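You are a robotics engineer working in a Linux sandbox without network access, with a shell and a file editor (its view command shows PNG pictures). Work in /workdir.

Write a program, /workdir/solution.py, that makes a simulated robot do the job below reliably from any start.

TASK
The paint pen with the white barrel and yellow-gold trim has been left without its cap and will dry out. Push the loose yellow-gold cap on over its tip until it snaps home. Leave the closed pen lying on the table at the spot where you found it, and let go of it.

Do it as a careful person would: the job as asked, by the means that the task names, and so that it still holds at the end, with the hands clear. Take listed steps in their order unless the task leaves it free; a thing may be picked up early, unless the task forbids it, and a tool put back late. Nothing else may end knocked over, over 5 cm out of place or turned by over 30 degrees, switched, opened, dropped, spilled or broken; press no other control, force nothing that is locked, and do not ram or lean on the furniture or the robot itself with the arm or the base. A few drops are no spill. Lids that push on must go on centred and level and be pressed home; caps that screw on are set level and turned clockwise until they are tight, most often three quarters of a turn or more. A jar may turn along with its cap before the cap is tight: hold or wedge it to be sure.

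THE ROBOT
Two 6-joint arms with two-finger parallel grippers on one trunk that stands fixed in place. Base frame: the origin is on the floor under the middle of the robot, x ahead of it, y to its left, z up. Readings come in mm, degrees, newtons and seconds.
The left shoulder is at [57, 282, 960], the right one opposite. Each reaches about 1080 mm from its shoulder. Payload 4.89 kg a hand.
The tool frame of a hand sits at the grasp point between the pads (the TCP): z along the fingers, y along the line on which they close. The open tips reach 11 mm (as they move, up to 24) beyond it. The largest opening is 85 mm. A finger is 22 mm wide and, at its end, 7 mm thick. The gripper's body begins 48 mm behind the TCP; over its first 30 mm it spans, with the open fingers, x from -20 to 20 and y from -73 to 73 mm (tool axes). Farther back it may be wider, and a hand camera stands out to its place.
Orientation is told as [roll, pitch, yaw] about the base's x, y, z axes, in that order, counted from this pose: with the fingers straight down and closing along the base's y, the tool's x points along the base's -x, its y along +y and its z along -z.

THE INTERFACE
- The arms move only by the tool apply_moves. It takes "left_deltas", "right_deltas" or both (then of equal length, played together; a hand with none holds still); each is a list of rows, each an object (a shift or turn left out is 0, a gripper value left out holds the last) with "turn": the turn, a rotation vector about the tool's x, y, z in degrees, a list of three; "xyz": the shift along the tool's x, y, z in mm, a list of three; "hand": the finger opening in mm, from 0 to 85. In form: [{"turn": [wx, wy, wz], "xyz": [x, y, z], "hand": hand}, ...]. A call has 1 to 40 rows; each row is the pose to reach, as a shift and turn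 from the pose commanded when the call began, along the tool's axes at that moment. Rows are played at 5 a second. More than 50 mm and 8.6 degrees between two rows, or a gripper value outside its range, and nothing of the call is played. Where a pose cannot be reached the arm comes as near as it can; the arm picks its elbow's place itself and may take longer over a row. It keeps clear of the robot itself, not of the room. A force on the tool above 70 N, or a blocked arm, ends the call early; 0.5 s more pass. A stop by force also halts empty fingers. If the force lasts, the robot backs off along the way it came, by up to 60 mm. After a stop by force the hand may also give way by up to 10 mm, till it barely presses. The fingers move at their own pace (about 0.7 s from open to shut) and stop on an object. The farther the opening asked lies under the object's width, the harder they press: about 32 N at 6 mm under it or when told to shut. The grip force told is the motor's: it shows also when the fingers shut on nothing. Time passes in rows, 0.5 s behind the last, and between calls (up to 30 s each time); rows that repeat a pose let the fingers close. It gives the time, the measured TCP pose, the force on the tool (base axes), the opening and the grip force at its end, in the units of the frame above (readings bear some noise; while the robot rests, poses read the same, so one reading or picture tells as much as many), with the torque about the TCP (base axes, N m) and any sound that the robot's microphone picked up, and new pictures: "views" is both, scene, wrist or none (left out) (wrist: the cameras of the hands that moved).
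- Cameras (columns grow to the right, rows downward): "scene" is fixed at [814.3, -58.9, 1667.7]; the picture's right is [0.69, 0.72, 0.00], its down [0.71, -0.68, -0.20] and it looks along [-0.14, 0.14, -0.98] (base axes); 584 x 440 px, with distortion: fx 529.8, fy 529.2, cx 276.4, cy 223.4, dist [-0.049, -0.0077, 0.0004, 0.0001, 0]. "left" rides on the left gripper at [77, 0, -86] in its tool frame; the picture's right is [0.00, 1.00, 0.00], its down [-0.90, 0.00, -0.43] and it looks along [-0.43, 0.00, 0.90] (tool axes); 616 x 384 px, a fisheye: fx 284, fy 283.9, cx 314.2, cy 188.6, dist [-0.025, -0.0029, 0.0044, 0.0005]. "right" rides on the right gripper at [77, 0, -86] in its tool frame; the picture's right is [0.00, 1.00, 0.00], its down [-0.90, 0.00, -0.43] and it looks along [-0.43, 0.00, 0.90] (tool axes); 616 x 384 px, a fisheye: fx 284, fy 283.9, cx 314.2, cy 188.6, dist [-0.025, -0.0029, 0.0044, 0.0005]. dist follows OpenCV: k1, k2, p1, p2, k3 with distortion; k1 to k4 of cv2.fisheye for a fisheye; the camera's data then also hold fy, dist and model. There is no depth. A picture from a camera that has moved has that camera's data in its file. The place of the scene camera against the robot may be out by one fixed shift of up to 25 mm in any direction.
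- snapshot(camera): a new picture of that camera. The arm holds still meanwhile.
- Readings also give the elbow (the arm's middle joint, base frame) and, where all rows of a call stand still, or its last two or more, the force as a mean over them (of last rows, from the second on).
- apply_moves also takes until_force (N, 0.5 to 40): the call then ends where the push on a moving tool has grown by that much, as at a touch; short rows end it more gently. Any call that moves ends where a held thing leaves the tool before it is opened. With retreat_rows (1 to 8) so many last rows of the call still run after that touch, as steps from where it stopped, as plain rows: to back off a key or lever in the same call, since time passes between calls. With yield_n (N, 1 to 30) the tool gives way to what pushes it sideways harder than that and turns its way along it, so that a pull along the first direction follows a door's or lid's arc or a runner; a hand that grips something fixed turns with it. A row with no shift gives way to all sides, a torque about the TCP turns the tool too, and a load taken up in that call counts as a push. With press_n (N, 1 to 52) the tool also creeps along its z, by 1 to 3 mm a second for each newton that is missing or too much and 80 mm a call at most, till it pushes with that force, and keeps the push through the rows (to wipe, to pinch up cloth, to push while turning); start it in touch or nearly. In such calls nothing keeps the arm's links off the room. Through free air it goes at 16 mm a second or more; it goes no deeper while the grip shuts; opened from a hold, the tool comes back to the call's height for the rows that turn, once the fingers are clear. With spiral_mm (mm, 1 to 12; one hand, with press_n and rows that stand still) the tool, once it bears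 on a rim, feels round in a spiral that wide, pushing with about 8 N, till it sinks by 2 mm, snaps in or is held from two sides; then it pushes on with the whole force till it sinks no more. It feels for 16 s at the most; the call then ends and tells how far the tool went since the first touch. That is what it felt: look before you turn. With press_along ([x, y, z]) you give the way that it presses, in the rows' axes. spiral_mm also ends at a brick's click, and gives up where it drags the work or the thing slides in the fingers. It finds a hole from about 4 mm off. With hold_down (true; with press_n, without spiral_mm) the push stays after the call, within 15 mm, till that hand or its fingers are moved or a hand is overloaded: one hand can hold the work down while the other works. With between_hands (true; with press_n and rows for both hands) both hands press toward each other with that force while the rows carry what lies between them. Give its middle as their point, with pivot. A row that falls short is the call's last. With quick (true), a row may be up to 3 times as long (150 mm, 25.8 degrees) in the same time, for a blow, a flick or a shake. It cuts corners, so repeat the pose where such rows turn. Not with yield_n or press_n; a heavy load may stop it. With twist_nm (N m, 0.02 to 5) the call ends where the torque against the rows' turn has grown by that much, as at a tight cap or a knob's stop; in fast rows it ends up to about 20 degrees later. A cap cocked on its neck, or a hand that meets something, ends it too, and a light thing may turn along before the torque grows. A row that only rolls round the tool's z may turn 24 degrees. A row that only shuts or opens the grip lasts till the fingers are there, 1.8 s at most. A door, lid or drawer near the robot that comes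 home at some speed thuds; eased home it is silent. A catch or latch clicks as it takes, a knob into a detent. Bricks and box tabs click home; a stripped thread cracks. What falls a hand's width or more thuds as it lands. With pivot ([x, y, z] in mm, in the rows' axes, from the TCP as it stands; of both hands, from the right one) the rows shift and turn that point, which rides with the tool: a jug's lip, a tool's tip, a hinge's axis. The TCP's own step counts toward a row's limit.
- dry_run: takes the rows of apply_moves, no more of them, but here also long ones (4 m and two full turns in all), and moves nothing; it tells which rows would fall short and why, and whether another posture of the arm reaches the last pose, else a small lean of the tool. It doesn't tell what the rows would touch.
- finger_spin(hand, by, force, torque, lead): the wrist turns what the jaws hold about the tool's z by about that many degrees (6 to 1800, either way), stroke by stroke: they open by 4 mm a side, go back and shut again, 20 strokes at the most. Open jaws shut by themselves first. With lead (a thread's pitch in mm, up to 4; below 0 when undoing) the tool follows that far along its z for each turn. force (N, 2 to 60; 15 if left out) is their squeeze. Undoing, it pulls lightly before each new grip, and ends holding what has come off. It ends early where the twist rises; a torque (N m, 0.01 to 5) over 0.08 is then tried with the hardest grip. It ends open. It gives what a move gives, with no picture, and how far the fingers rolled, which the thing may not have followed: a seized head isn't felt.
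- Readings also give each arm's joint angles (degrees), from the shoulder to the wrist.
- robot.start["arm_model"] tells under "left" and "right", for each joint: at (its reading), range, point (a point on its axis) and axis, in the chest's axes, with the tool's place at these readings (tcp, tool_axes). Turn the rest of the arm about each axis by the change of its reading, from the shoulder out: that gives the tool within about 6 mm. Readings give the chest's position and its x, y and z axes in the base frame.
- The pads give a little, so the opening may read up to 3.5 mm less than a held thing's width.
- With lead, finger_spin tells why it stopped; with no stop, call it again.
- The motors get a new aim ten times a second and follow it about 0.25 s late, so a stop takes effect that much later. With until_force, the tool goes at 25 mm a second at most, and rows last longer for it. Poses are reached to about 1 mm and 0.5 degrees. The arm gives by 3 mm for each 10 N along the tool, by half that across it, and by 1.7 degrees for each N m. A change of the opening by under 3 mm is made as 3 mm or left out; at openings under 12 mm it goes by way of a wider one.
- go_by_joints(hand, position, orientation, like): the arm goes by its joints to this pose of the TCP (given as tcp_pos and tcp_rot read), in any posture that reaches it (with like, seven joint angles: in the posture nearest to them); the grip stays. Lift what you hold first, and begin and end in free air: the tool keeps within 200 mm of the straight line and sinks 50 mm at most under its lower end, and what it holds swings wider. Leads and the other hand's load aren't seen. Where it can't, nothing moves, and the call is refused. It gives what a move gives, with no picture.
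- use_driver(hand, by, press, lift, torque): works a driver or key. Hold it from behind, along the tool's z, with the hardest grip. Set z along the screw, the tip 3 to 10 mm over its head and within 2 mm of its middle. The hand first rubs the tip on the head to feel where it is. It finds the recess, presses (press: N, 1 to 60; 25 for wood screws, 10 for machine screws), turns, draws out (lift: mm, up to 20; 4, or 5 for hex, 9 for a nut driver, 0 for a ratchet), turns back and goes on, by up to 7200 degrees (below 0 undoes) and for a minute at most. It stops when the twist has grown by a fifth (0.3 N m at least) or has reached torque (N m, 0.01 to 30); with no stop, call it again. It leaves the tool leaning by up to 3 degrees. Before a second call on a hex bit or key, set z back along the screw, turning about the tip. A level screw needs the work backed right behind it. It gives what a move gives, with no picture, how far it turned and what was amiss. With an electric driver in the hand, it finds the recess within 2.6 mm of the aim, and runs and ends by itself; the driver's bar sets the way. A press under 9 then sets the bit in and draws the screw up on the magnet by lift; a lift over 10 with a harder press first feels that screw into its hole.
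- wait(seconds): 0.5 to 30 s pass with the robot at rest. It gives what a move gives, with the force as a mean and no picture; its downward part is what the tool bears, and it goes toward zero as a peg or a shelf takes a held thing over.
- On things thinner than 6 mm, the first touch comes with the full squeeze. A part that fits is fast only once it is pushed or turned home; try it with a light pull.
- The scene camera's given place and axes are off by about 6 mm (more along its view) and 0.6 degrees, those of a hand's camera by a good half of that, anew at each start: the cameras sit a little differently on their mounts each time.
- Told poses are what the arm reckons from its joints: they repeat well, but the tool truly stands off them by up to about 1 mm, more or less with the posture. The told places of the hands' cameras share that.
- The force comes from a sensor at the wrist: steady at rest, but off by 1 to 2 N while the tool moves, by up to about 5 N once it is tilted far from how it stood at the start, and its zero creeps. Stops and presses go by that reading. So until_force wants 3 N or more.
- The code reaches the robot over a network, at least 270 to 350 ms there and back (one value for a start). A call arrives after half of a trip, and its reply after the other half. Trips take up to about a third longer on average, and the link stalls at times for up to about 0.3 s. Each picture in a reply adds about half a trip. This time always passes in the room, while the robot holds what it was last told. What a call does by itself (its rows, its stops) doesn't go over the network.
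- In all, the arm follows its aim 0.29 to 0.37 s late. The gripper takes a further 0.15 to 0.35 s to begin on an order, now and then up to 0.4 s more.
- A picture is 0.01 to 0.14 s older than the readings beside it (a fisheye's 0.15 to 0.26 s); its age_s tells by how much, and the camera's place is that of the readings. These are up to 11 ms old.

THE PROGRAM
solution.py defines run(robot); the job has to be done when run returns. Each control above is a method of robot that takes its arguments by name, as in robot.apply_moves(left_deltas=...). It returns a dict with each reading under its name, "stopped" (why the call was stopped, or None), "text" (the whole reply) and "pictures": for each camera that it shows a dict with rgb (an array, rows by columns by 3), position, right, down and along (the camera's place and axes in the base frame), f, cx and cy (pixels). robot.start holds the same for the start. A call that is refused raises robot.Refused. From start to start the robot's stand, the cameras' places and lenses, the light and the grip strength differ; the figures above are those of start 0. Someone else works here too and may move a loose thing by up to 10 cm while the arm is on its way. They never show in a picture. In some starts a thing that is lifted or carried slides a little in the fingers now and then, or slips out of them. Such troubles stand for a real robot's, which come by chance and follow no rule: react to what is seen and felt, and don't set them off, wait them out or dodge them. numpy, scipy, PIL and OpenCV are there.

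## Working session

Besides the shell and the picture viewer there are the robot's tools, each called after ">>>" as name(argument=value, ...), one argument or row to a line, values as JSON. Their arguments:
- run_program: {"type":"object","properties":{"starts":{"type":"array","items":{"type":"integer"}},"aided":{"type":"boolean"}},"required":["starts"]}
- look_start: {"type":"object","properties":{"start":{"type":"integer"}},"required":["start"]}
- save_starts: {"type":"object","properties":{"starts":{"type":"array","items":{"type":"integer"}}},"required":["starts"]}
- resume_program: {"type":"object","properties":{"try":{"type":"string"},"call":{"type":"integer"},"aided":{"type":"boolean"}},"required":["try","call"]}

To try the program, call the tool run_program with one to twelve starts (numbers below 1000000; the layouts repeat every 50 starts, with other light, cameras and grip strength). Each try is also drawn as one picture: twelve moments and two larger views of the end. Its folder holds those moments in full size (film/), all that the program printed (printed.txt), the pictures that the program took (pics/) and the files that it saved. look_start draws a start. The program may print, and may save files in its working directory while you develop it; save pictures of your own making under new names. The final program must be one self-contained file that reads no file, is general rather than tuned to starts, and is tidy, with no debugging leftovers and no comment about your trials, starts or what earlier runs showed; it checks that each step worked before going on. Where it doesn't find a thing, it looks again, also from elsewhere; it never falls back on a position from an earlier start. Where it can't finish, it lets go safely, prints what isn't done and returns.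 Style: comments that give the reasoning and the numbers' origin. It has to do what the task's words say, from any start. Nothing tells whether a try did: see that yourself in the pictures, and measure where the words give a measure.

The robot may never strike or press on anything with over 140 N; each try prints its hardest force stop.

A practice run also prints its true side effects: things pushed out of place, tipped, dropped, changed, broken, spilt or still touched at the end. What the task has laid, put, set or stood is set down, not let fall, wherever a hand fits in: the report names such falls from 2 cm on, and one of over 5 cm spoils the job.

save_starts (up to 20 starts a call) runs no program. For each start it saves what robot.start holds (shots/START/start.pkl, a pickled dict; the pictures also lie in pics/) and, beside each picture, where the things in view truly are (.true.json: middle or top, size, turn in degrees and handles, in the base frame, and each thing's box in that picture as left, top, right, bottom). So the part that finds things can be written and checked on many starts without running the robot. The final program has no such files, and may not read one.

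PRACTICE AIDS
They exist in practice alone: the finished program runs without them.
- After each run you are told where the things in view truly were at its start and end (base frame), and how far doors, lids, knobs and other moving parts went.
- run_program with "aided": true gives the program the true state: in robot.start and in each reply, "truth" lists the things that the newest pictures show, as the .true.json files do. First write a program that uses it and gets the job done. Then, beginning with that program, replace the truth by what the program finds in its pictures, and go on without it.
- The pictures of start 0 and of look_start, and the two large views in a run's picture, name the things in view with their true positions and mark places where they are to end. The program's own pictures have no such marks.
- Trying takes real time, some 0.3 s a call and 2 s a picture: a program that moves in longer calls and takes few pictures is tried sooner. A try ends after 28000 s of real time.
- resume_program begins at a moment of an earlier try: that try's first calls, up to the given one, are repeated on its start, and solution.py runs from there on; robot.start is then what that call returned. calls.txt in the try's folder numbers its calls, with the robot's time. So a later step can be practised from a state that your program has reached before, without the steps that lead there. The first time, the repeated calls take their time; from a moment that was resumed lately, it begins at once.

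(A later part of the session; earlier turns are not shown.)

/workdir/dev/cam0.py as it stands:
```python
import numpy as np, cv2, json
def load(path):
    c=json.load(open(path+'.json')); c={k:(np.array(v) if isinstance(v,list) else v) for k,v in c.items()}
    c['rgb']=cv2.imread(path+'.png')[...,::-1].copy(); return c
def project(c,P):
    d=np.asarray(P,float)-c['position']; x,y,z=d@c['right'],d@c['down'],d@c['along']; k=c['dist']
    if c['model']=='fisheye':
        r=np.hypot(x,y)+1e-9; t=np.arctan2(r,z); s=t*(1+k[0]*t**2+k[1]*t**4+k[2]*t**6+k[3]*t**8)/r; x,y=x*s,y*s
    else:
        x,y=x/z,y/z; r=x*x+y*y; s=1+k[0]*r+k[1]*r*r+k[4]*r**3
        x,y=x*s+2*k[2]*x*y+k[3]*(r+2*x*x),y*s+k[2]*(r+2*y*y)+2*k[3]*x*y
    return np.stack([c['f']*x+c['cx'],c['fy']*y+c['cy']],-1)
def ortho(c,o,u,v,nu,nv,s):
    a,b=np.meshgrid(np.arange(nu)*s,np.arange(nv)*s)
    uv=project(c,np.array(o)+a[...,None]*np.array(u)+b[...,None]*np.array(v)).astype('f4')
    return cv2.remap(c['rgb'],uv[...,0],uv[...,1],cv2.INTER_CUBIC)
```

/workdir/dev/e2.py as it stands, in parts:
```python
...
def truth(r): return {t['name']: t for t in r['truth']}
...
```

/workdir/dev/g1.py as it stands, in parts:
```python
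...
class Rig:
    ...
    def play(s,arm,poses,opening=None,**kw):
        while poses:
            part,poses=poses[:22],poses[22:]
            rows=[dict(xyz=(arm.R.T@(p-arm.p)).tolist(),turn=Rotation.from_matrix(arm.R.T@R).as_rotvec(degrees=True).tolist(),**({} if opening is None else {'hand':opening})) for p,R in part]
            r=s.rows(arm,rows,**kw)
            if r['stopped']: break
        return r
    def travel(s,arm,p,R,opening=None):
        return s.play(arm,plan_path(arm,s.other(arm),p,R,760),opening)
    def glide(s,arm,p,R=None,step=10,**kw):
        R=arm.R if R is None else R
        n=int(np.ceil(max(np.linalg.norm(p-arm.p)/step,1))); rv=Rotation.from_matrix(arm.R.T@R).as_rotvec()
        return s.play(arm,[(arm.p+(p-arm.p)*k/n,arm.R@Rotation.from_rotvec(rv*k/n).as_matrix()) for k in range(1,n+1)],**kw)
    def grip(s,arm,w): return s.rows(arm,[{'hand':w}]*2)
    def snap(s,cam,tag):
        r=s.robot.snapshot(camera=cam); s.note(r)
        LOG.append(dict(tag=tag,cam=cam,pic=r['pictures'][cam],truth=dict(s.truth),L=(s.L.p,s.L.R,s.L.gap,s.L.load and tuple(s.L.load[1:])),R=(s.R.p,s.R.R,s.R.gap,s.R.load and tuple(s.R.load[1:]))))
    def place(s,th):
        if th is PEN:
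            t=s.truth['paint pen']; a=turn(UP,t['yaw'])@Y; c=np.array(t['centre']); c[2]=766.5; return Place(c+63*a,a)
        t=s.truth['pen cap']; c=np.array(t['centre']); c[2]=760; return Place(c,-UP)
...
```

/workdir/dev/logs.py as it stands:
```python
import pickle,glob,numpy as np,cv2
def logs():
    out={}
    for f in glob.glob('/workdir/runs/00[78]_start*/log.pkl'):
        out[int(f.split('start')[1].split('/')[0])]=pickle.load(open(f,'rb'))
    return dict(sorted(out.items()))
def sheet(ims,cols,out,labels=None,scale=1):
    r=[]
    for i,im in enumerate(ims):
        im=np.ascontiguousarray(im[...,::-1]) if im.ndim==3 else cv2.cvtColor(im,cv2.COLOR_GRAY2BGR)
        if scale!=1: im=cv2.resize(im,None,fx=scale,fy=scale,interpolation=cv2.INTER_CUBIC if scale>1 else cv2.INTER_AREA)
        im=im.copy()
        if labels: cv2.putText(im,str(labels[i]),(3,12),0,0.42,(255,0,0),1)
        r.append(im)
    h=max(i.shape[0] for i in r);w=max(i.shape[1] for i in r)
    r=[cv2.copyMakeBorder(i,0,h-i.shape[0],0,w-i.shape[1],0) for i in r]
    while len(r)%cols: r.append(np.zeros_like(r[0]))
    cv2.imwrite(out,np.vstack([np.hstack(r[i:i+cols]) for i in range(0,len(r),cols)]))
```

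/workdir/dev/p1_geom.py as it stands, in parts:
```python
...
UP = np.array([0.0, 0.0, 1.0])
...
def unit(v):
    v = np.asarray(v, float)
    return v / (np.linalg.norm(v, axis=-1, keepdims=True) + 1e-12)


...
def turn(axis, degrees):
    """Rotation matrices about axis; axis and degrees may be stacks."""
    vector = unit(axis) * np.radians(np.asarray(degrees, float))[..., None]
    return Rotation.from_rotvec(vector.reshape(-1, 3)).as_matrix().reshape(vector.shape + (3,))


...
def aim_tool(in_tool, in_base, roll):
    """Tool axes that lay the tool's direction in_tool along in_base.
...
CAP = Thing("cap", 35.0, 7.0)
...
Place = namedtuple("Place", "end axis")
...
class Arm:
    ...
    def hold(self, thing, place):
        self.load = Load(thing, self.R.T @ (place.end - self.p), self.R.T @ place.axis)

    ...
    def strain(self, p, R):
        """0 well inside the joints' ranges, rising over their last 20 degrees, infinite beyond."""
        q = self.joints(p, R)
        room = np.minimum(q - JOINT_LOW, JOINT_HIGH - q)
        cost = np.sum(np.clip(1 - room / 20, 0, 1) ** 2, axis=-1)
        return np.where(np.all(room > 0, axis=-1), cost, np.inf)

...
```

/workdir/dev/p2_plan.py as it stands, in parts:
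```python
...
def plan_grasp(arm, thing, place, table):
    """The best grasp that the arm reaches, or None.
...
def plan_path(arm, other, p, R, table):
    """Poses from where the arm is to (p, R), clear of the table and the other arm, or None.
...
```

View /tmp/a.png

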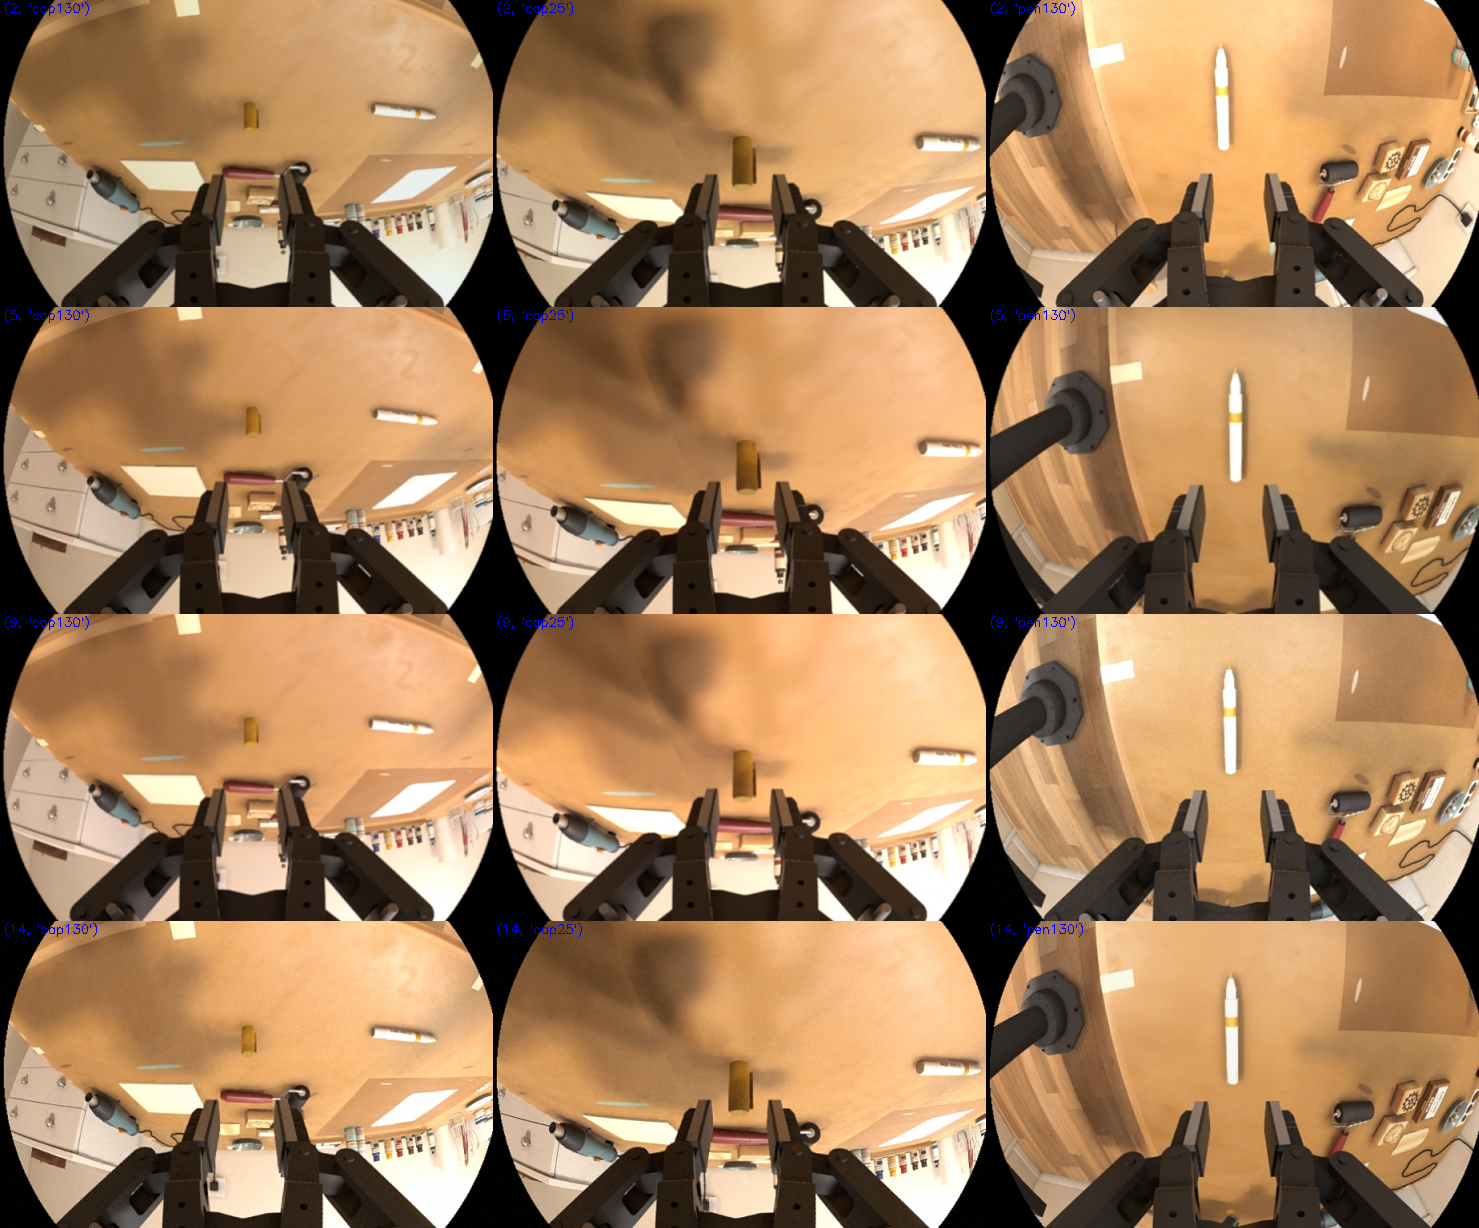

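```bash
cd /workdir/dev; python -c "
from logs import *
L=logs()
ims=[];lab=[]
def ch(rgb):
    f=cv2.GaussianBlur(rgb.astype('f4'),(0,0),0.7)
    return np.clip((f[...,2]+8)/(f[...,1]+8)*230,0,255).astype('u1')
for s in (2,9,14):
    a=[x for x in L[s] if x['tag'] in('cap25','cap_lifted','pen_lifted','join10')]
    for x in a: ims.append(x['pic']['rgb'][:300,190:440]); lab.append((s,x['tag'],x['cam']))
    for x in a: ims.append(np.dstack([ch(x['pic']['rgb'])[:300,190:440]]*3)); lab.append('')
sheet(ims,5,'/tmp/a.png',lab,1)
"
```

```text
(no output)
```

View /tmp/a.png

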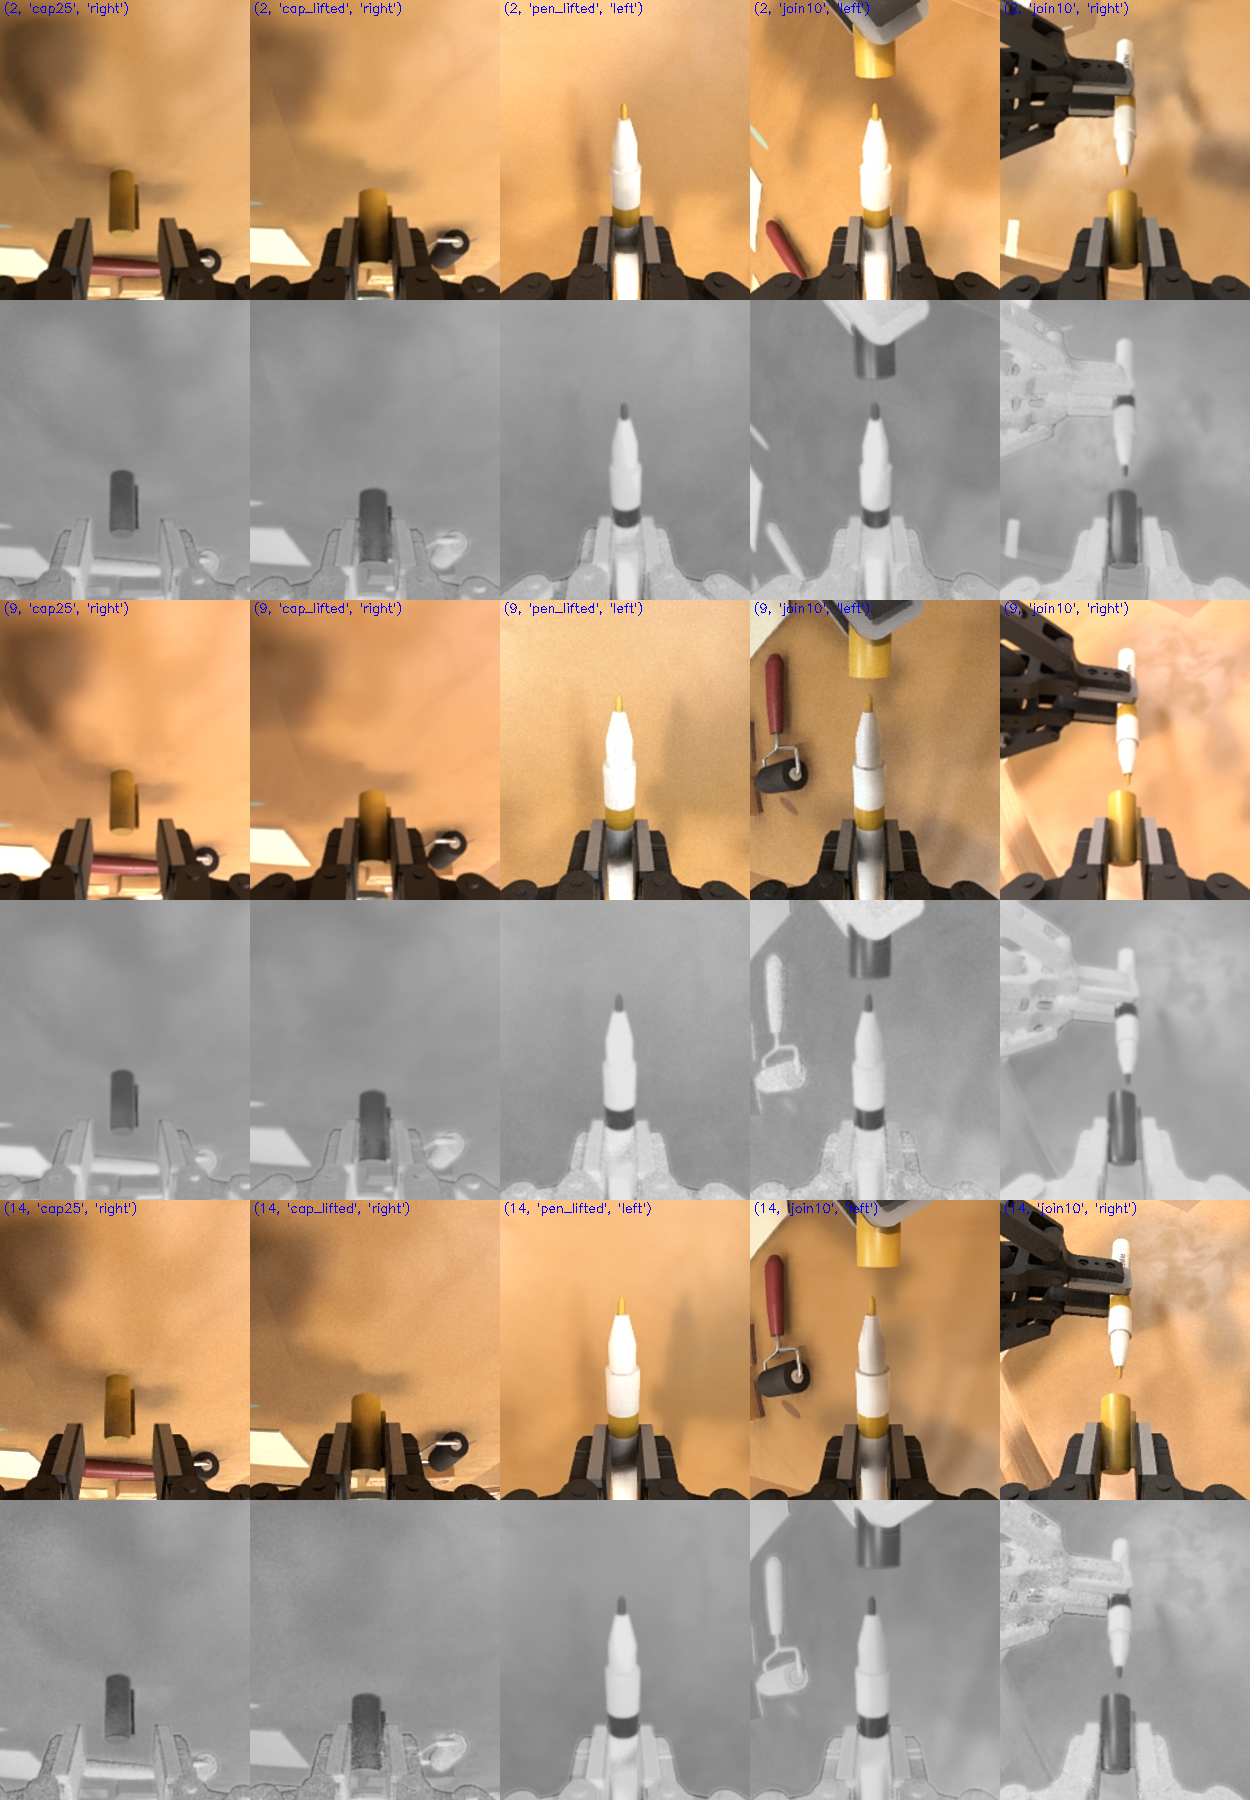

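```bash
cd /workdir/dev; python -c "
from logs import *
from cam0 import project
import json
ims=[];lab=[]
def ch(rgb):
    f=cv2.GaussianBlur(rgb.astype('f4'),(0,0),0.7)
    return np.clip((f[...,2]+8)/(f[...,1]+8)*230,0,255).astype('u1')
for s in (1,7,13,24):
    st=pickle.load(open(f'/workdir/shots/{s}/start.pkl','rb'))
    for c in ('scene','left','right'):
        im=st['pictures'][c]['rgb']
        ims.append(np.dstack([ch(im)]*3) if c=='scene' else im); lab.append((s,c))
sheet(ims,3,'/tmp/a.png',lab,0.8)
for s in range(0,40,3):
    st=pickle.load(open(f'/workdir/shots/{s}/start.pkl','rb')); print(s,st['left_tcp_pos'],st['left_tcp_rot'],st['right_tcp_pos'],st['pictures']['scene']['position'],st['pictures']['scene']['f'])
"; cat /workdir/shots/1/pics/000_left.true.json | head -c 600
```

```text
0 [589.9, 275.1, 996.5] [0.0, -0.1, 0.0] [634.4, -292.9, 1052.3] [ 814.3  -58.9 1667.7] 529.8
3 [674.5, 240.4, 1049.9] [0.0, 0.0, 0.0] [708.5, -321.7, 992.5] [ 894.7   29.5 1669.9] 589.1
6 [538.0, 313.4, 998.7] [0.0, 0.0, -0.1] [693.6, -272.5, 1030.7] [ 456.8   -6.3 1651.2] 513.0
9 [510.8, 231.3, 1042.1] [0.0, 0.1, 0.1] [658.3, -401.3, 985.3] [ 844.4 -174.1 1729.5] 548.8
12 [624.9, 249.6, 977.5] [0.0, 0.0, 0.0] [699.6, -287.3, 988.4] [ 922.9   34.3 1661.9] 496.0
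15 [703.4, 302.2, 982.0] [0.0, -0.1, 0.0] [528.5, -186.9, 1041.7] [ 940.9  111.8 1628.5] 576.3
18 [641.8, 286.3, 987.8] [0.0, 0.0, 0.0] [576.4, -212.9, 980.2] [ 894.2   69.5 1643.6] 589.1
21 [544.0, 253.4, 1064.4] [0.0, 0.0, 0.0] [726.7, -295.3, 989.8] [ 814.1 -122.2 1684. ] 589.1
24 [533.1, 173.1, 1019.9] [0.0, 0.0, 0.0] [533.3, -313.2, 1059.4] [ 767.6 -135.4 1684. ] 461.1
27 [630.6, 219.0, 1034.5] [0.0, 0.0, 0.0] [550.5, -223.4, 1043.5] [ 746.   -80.7 1656.9] 566.5
30 [592.2, 198.1, 991.4] [0.0, -0.1, 0.0] [534.5, -167.9, 1010.2] [ 906.3   15.7 1613.1] 586.5
33 [587.5, 232.8, 1001.2] [0.0, 0.0, 0.0] [654.2, -233.6, 1070.9] [ 911.   -24.5 1629.5] 560.5
36 [617.6, 226.6, 997.0] [0.0, 0.0, 0.1] [574.8, -199.0, 1018.9] [ 799.7   32.7 1637.6] 573.3
39 [605.8, 249.8, 1064.1] [0.0, 0.0, 0.0] [556.4, -275.9, 1041.6] [1141.4   35.6 1964.4] 589.1
{"time_s": 0.0, "things": [{"name": "paint pen", "centre": [871.0, 163.0, 766.0], "size": [13.0, 13.0, 126.0], "yaw": -1.0, "tilt": 90, "foot_top_z": [759.0, 774.0], "box": [222, 275, 266, 286]}, {"name": "pen cap", "centre": [880.0, -49.0, 777.0], "size": [16.0, 14.0, 35.0], "yaw": -90.0, "tilt": 0, "foot_top_z": [760.0, 795.0], "box": [126, 266, 142, 286]}]}
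```

View /tmp/a.png

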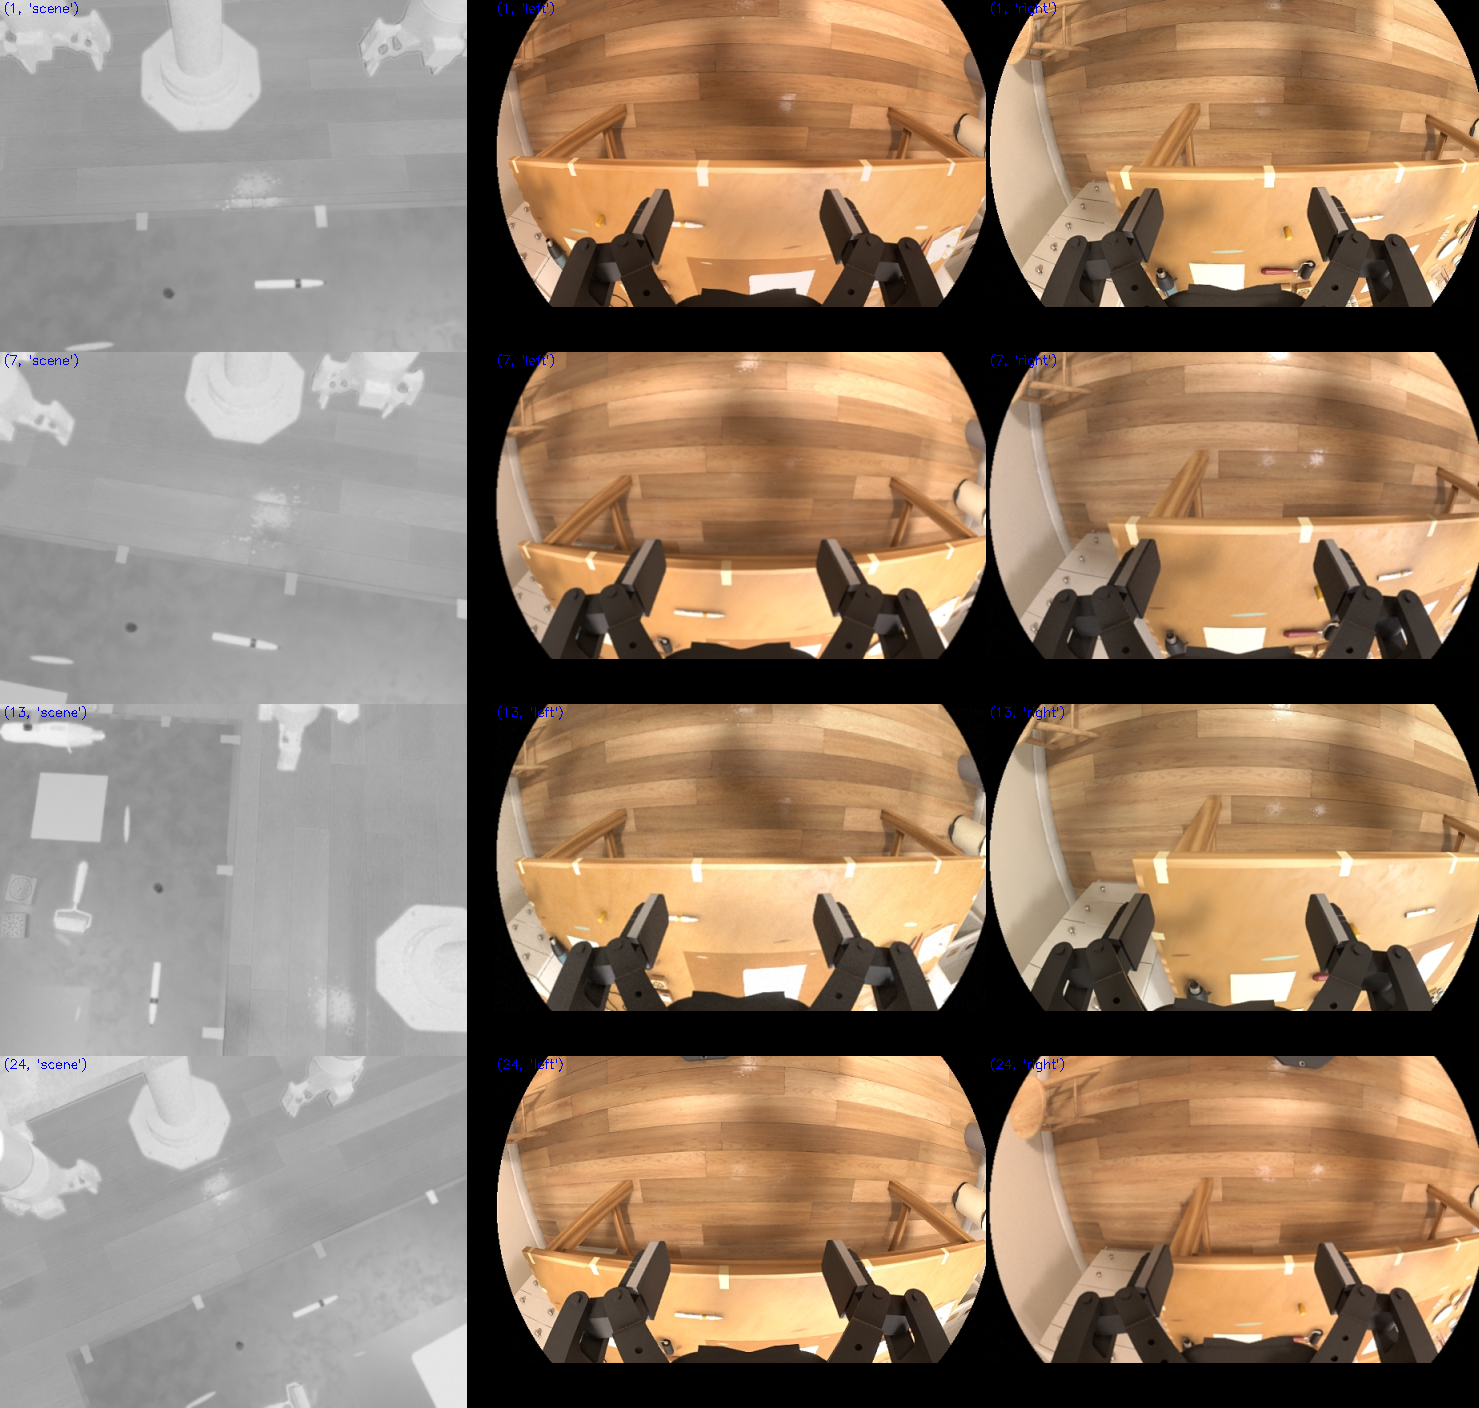

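```bash
cd /workdir/dev; cat > e6.py <<'EOF'
def go(robot):
    s=Rig(robot); L,R=s.L,s.R
    if 'pen cap' not in s.truth: s.truth['pen cap']={'centre':np.array(s.truth['paint pen']['centre'])+[9,-212,11]}
    pl=s.place(CAP); g=plan_grasp(R,CAP,pl,760)
    s.travel(R,g.p-60*g.R[:,2],g.R,32); s.snap('right','cap60'); pl=s.place(CAP); g=plan_grasp(R,CAP,pl,760)
    s.glide(R,g.p,g.R); s.grip(R,0); R.hold(CAP,pl); s.glide(R,R.p+[-10,0,30])
    # lay it down, mouth outward
    a=unit([1,0.5,0]); Rg=aim_tool(R.load.axis,a,0.); end=np.array([pl.end[0]-20,-130,775.])
    ok=plan_path(R,L,end+20*UP-Rg@R.load.end,Rg,740)
    if ok is None:
        a=unit([0,1,0]); Rg=aim_tool(R.load.axis,a,0.); ok=plan_path(R,L,end+20*UP-Rg@R.load.end,Rg,740)
    s.play(R,ok)
    s.glide(R,R.p-40*UP,step=2,until_force=3); s.grip(R,30); R.load=None; s.glide(R,R.p+40*UP)
    s.snap('right','lying'); t=s.truth['pen cap']; print(a,t)
    c=np.array(t['centre'],float); b=turn(UP,t['yaw'])@Y; b=b*np.sign(b@a)
    s.truth['mouth']=dict(axis=b)
    for sign in (1,-1):
        pl=Place(c+sign*b*17.5,sign*b); g=plan_grasp(R,CAP,pl,760)
        if g is None: print('no grasp',sign); continue
        print(sign,g.cost,g.fit_to_join)
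        for up in (110,55,25):
            p=g.p+up*UP
            while not R.strain(p,g.R)<1: p=p-5*X
            path=plan_path(R,L,p,g.R,760)
            if path is None: print('no path'); continue
            s.play(R,path,32); s.snap('right',f'lying{sign}_{up}')
        s.glide(R,R.p+[-30,0,60])
    s.travel(R,*R.home); s.snap('scene','lying_scene')
EOF
cat p1_geom.py p2_plan.py g1.py e6.py > ../solution.py
```

```text
(no output)
```

>>> run_program(
  starts=[0,4,9,11,14,15],
  aided=true,
)

```text
start 0: the program ran to its end; ended at 57 s after 28 calls; force stops 0; side effects: none; picture: runs/010_start0/film.png
truly, at the start (base frame, mm): paint pen middle [871.0, 113.0, 766.0], turned -1.0 degrees; pen cap middle [880.0, -99.0, 777.0], turned -90.0 degrees
truly, at the end (base frame, mm): paint pen middle [871.0, 113.0, 766.0], turned -1.0 degrees; pen cap middle [852.0, -136.0, 766.0], turned 114.0 degrees
truly, parts that move: brayer roller turns from 0 (shut) to 360 (open) degrees: 0.3 at the start, 0.3 to 0.3 on the way, 0.3 at the end; sepia ink pad lid turns from 0 (shut) to 170 (open) degrees: -0 at the start, -0 to -0 on the way, -0 at the end; heat tool switch slides from 0 (shut) to 12 (open) mm: 0 at the start, 0 to 0 on the way, 0 at the end
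[0.9 0.4 0. ] {'name': 'pen cap', 'centre': [852.0, -136.0, 766.0], 'size': [16.0, 14.0, 35.0], 'yaw': 114.0, 'tilt': 90, 'foot_top_z': [756.0, 776.0]}
1 1.1345171071251199 True
-1 0.0 True

start 4: the program ran to its end; ended at 58 s after 28 calls; force stops 0; side effects: none; picture: runs/010_start4/film.png
truly, at the start (base frame, mm): paint pen middle [921.0, 63.0, 766.0], turned -1.0 degrees
truly, at the end (base frame, mm): paint pen middle [921.0, 63.0, 766.0], turned -1.0 degrees; pen cap middle [902.0, -138.0, 766.0], turned 115.0 degrees
truly, parts that move: brayer roller turns from 0 (shut) to 360 (open) degrees: 0.3 at the start, 0.3 to 0.3 on the way, 0.3 at the end; sepia ink pad lid turns from 0 (shut) to 170 (open) degrees: -0 at the start, -0 to -0 on the way, -0 at the end
[0.9 0.4 0. ] {'name': 'pen cap', 'centre': [902.0, -138.0, 766.0], 'size': [16.0, 14.0, 35.0], 'yaw': 115.0, 'tilt': 90, 'foot_top_z': [756.0, 776.0]}
1 0.9015376618930946 True
-1 0.00067407666598426 True

start 9: the program ran to its end; ended at 56 s after 28 calls; force stops 0; side effects: none; picture: runs/010_start9/film.png
truly, at the start (base frame, mm): paint pen middle [921.0, 63.0, 766.0], turned -1.0 degrees; pen cap middle [930.0, -149.0, 777.0], turned -90.0 degrees
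truly, at the end (base frame, mm): paint pen middle [921.0, 63.0, 766.0], turned -1.0 degrees; pen cap middle [897.0, -140.0, 766.0], turned 114.0 degrees
truly, parts that move: brayer roller turns from 0 (shut) to 360 (open) degrees: 0.3 at the start, 0.3 to 0.3 on the way, 0.3 at the end; sepia ink pad lid turns from 0 (shut) to 170 (open) degrees: -0 at the start, -0 to -0 on the way, -0 at the end
[0.9 0.4 0. ] {'name': 'pen cap', 'centre': [897.0, -140.0, 766.0], 'size': [16.0, 14.0, 35.0], 'yaw': 114.0, 'tilt': 90, 'foot_top_z': [756.0, 777.0]}
1 1.0259807339044917 True
-1 0.0 True

start 11: the program ran to its end; ended at 57 s after 28 calls; force stops 0; side effects: none; picture: runs/010_start11/film.png
truly, at the start (base frame, mm): paint pen middle [871.0, 163.0, 766.0], turned -1.0 degrees; pen cap middle [880.0, -49.0, 777.0], turned -90.0 degrees
truly, at the end (base frame, mm): paint pen middle [871.0, 163.0, 766.0], turned -1.0 degrees; pen cap middle [848.0, -143.0, 766.0], turned 116.0 degrees
truly, parts that move: brayer roller turns from 0 (shut) to 360 (open) degrees: 0.3 at the start, 0.3 to 0.3 on the way, 0.3 at the end; sepia ink pad lid turns from 0 (shut) to 170 (open) degrees: -0 at the start, -0 to -0 on the way, -0 at the end; heat tool switch slides from 0 (shut) to 12 (open) mm: 0 at the start, 0 to 0 on the way, 0 at the end
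[0.9 0.4 0. ] {'name': 'pen cap', 'centre': [848.0, -143.0, 766.0], 'size': [16.0, 14.0, 35.0], 'yaw': 116.0, 'tilt': 90, 'foot_top_z': [756.0, 777.0]}
1 0.8056579288954392 True
-1 0.0 True

start 14: the program ran to its end; ended at 60 s after 28 calls; force stops 0; side effects: none; picture: runs/010_start14/film.png
truly, at the start (base frame, mm): paint pen middle [921.0, 63.0, 766.0], turned -1.0 degrees
truly, at the end (base frame, mm): paint pen middle [921.0, 63.0, 766.0], turned -1.0 degrees
truly, parts that move: brayer roller turns from 0 (shut) to 360 (open) degrees: 0.3 at the start, 0.3 to 0.3 on the way, 0.3 at the end; sepia ink pad lid turns from 0 (shut) to 170 (open) degrees: -0 at the start, -0 to -0 on the way, -0 at the end
[0.9 0.4 0. ] {'name': 'pen cap', 'centre': [902.0, -139.0, 766.0], 'size': [16.0, 14.0, 35.0], 'yaw': 115.0, 'tilt': 90, 'foot_top_z': [756.0, 777.0]}
1 0.8931291538704099 True
-1 0.0001732967746016717 True

start 15: the program ran to its end; ended at 57 s after 28 calls; force stops 0; side effects: none; picture: runs/010_start15/film.png
truly, at the start (base frame, mm): paint pen middle [871.0, 113.0, 766.0], turned -1.0 degrees; pen cap middle [880.0, -99.0, 777.0], turned -90.0 degrees
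truly, at the end (base frame, mm): paint pen middle [871.0, 113.0, 766.0], turned -1.0 degrees; pen cap middle [849.0, -140.0, 766.0], turned 117.0 degrees
truly, parts that move: brayer roller turns from 0 (shut) to 360 (open) degrees: 0.3 at the start, 0.3 to 0.3 on the way, 0.3 at the end; sepia ink pad lid turns from 0 (shut) to 170 (open) degrees: -0 at the start, -0 to -0 on the way, -0 at the end; heat tool switch slides from 0 (shut) to 12 (open) mm: 0 at the start, 0 to 0 on the way, 0 at the end
[0.9 0.4 0. ] {'name': 'pen cap', 'centre': [849.0, -140.0, 766.0], 'size': [16.0, 14.0, 35.0], 'yaw': 117.0, 'tilt': 90, 'foot_top_z': [756.0, 777.0]}
1 0.7101350525211567 True
-1 0.0 True
```

```bash
cd /workdir/dev; cat >> logs.py <<'EOF'
def lying():
    return {int(f.split('start')[1].split('/')[0]):pickle.load(open(f,'rb')) for f in sorted(glob.glob('/workdir/runs/010_start*/log.pkl'))}
EOF
python -c "
from logs import *
from cam0 import project
L=lying(); ims=[];lab=[]
for s in (0,4,9,11,15):
    for x in L[s]:
        if x['tag'].startswith('lying') and x['cam']!='scene':
            u,v=project(x['pic'],x['truth']['pen cap']['centre']).astype(int)
            ims.append(x['pic']['rgb'][max(v-50,0):v+50,u-35:u+35]); lab.append(x['tag'])
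sheet(ims,7,'/tmp/a.png',lab,2.6)
"
```

```text
(no output)
```

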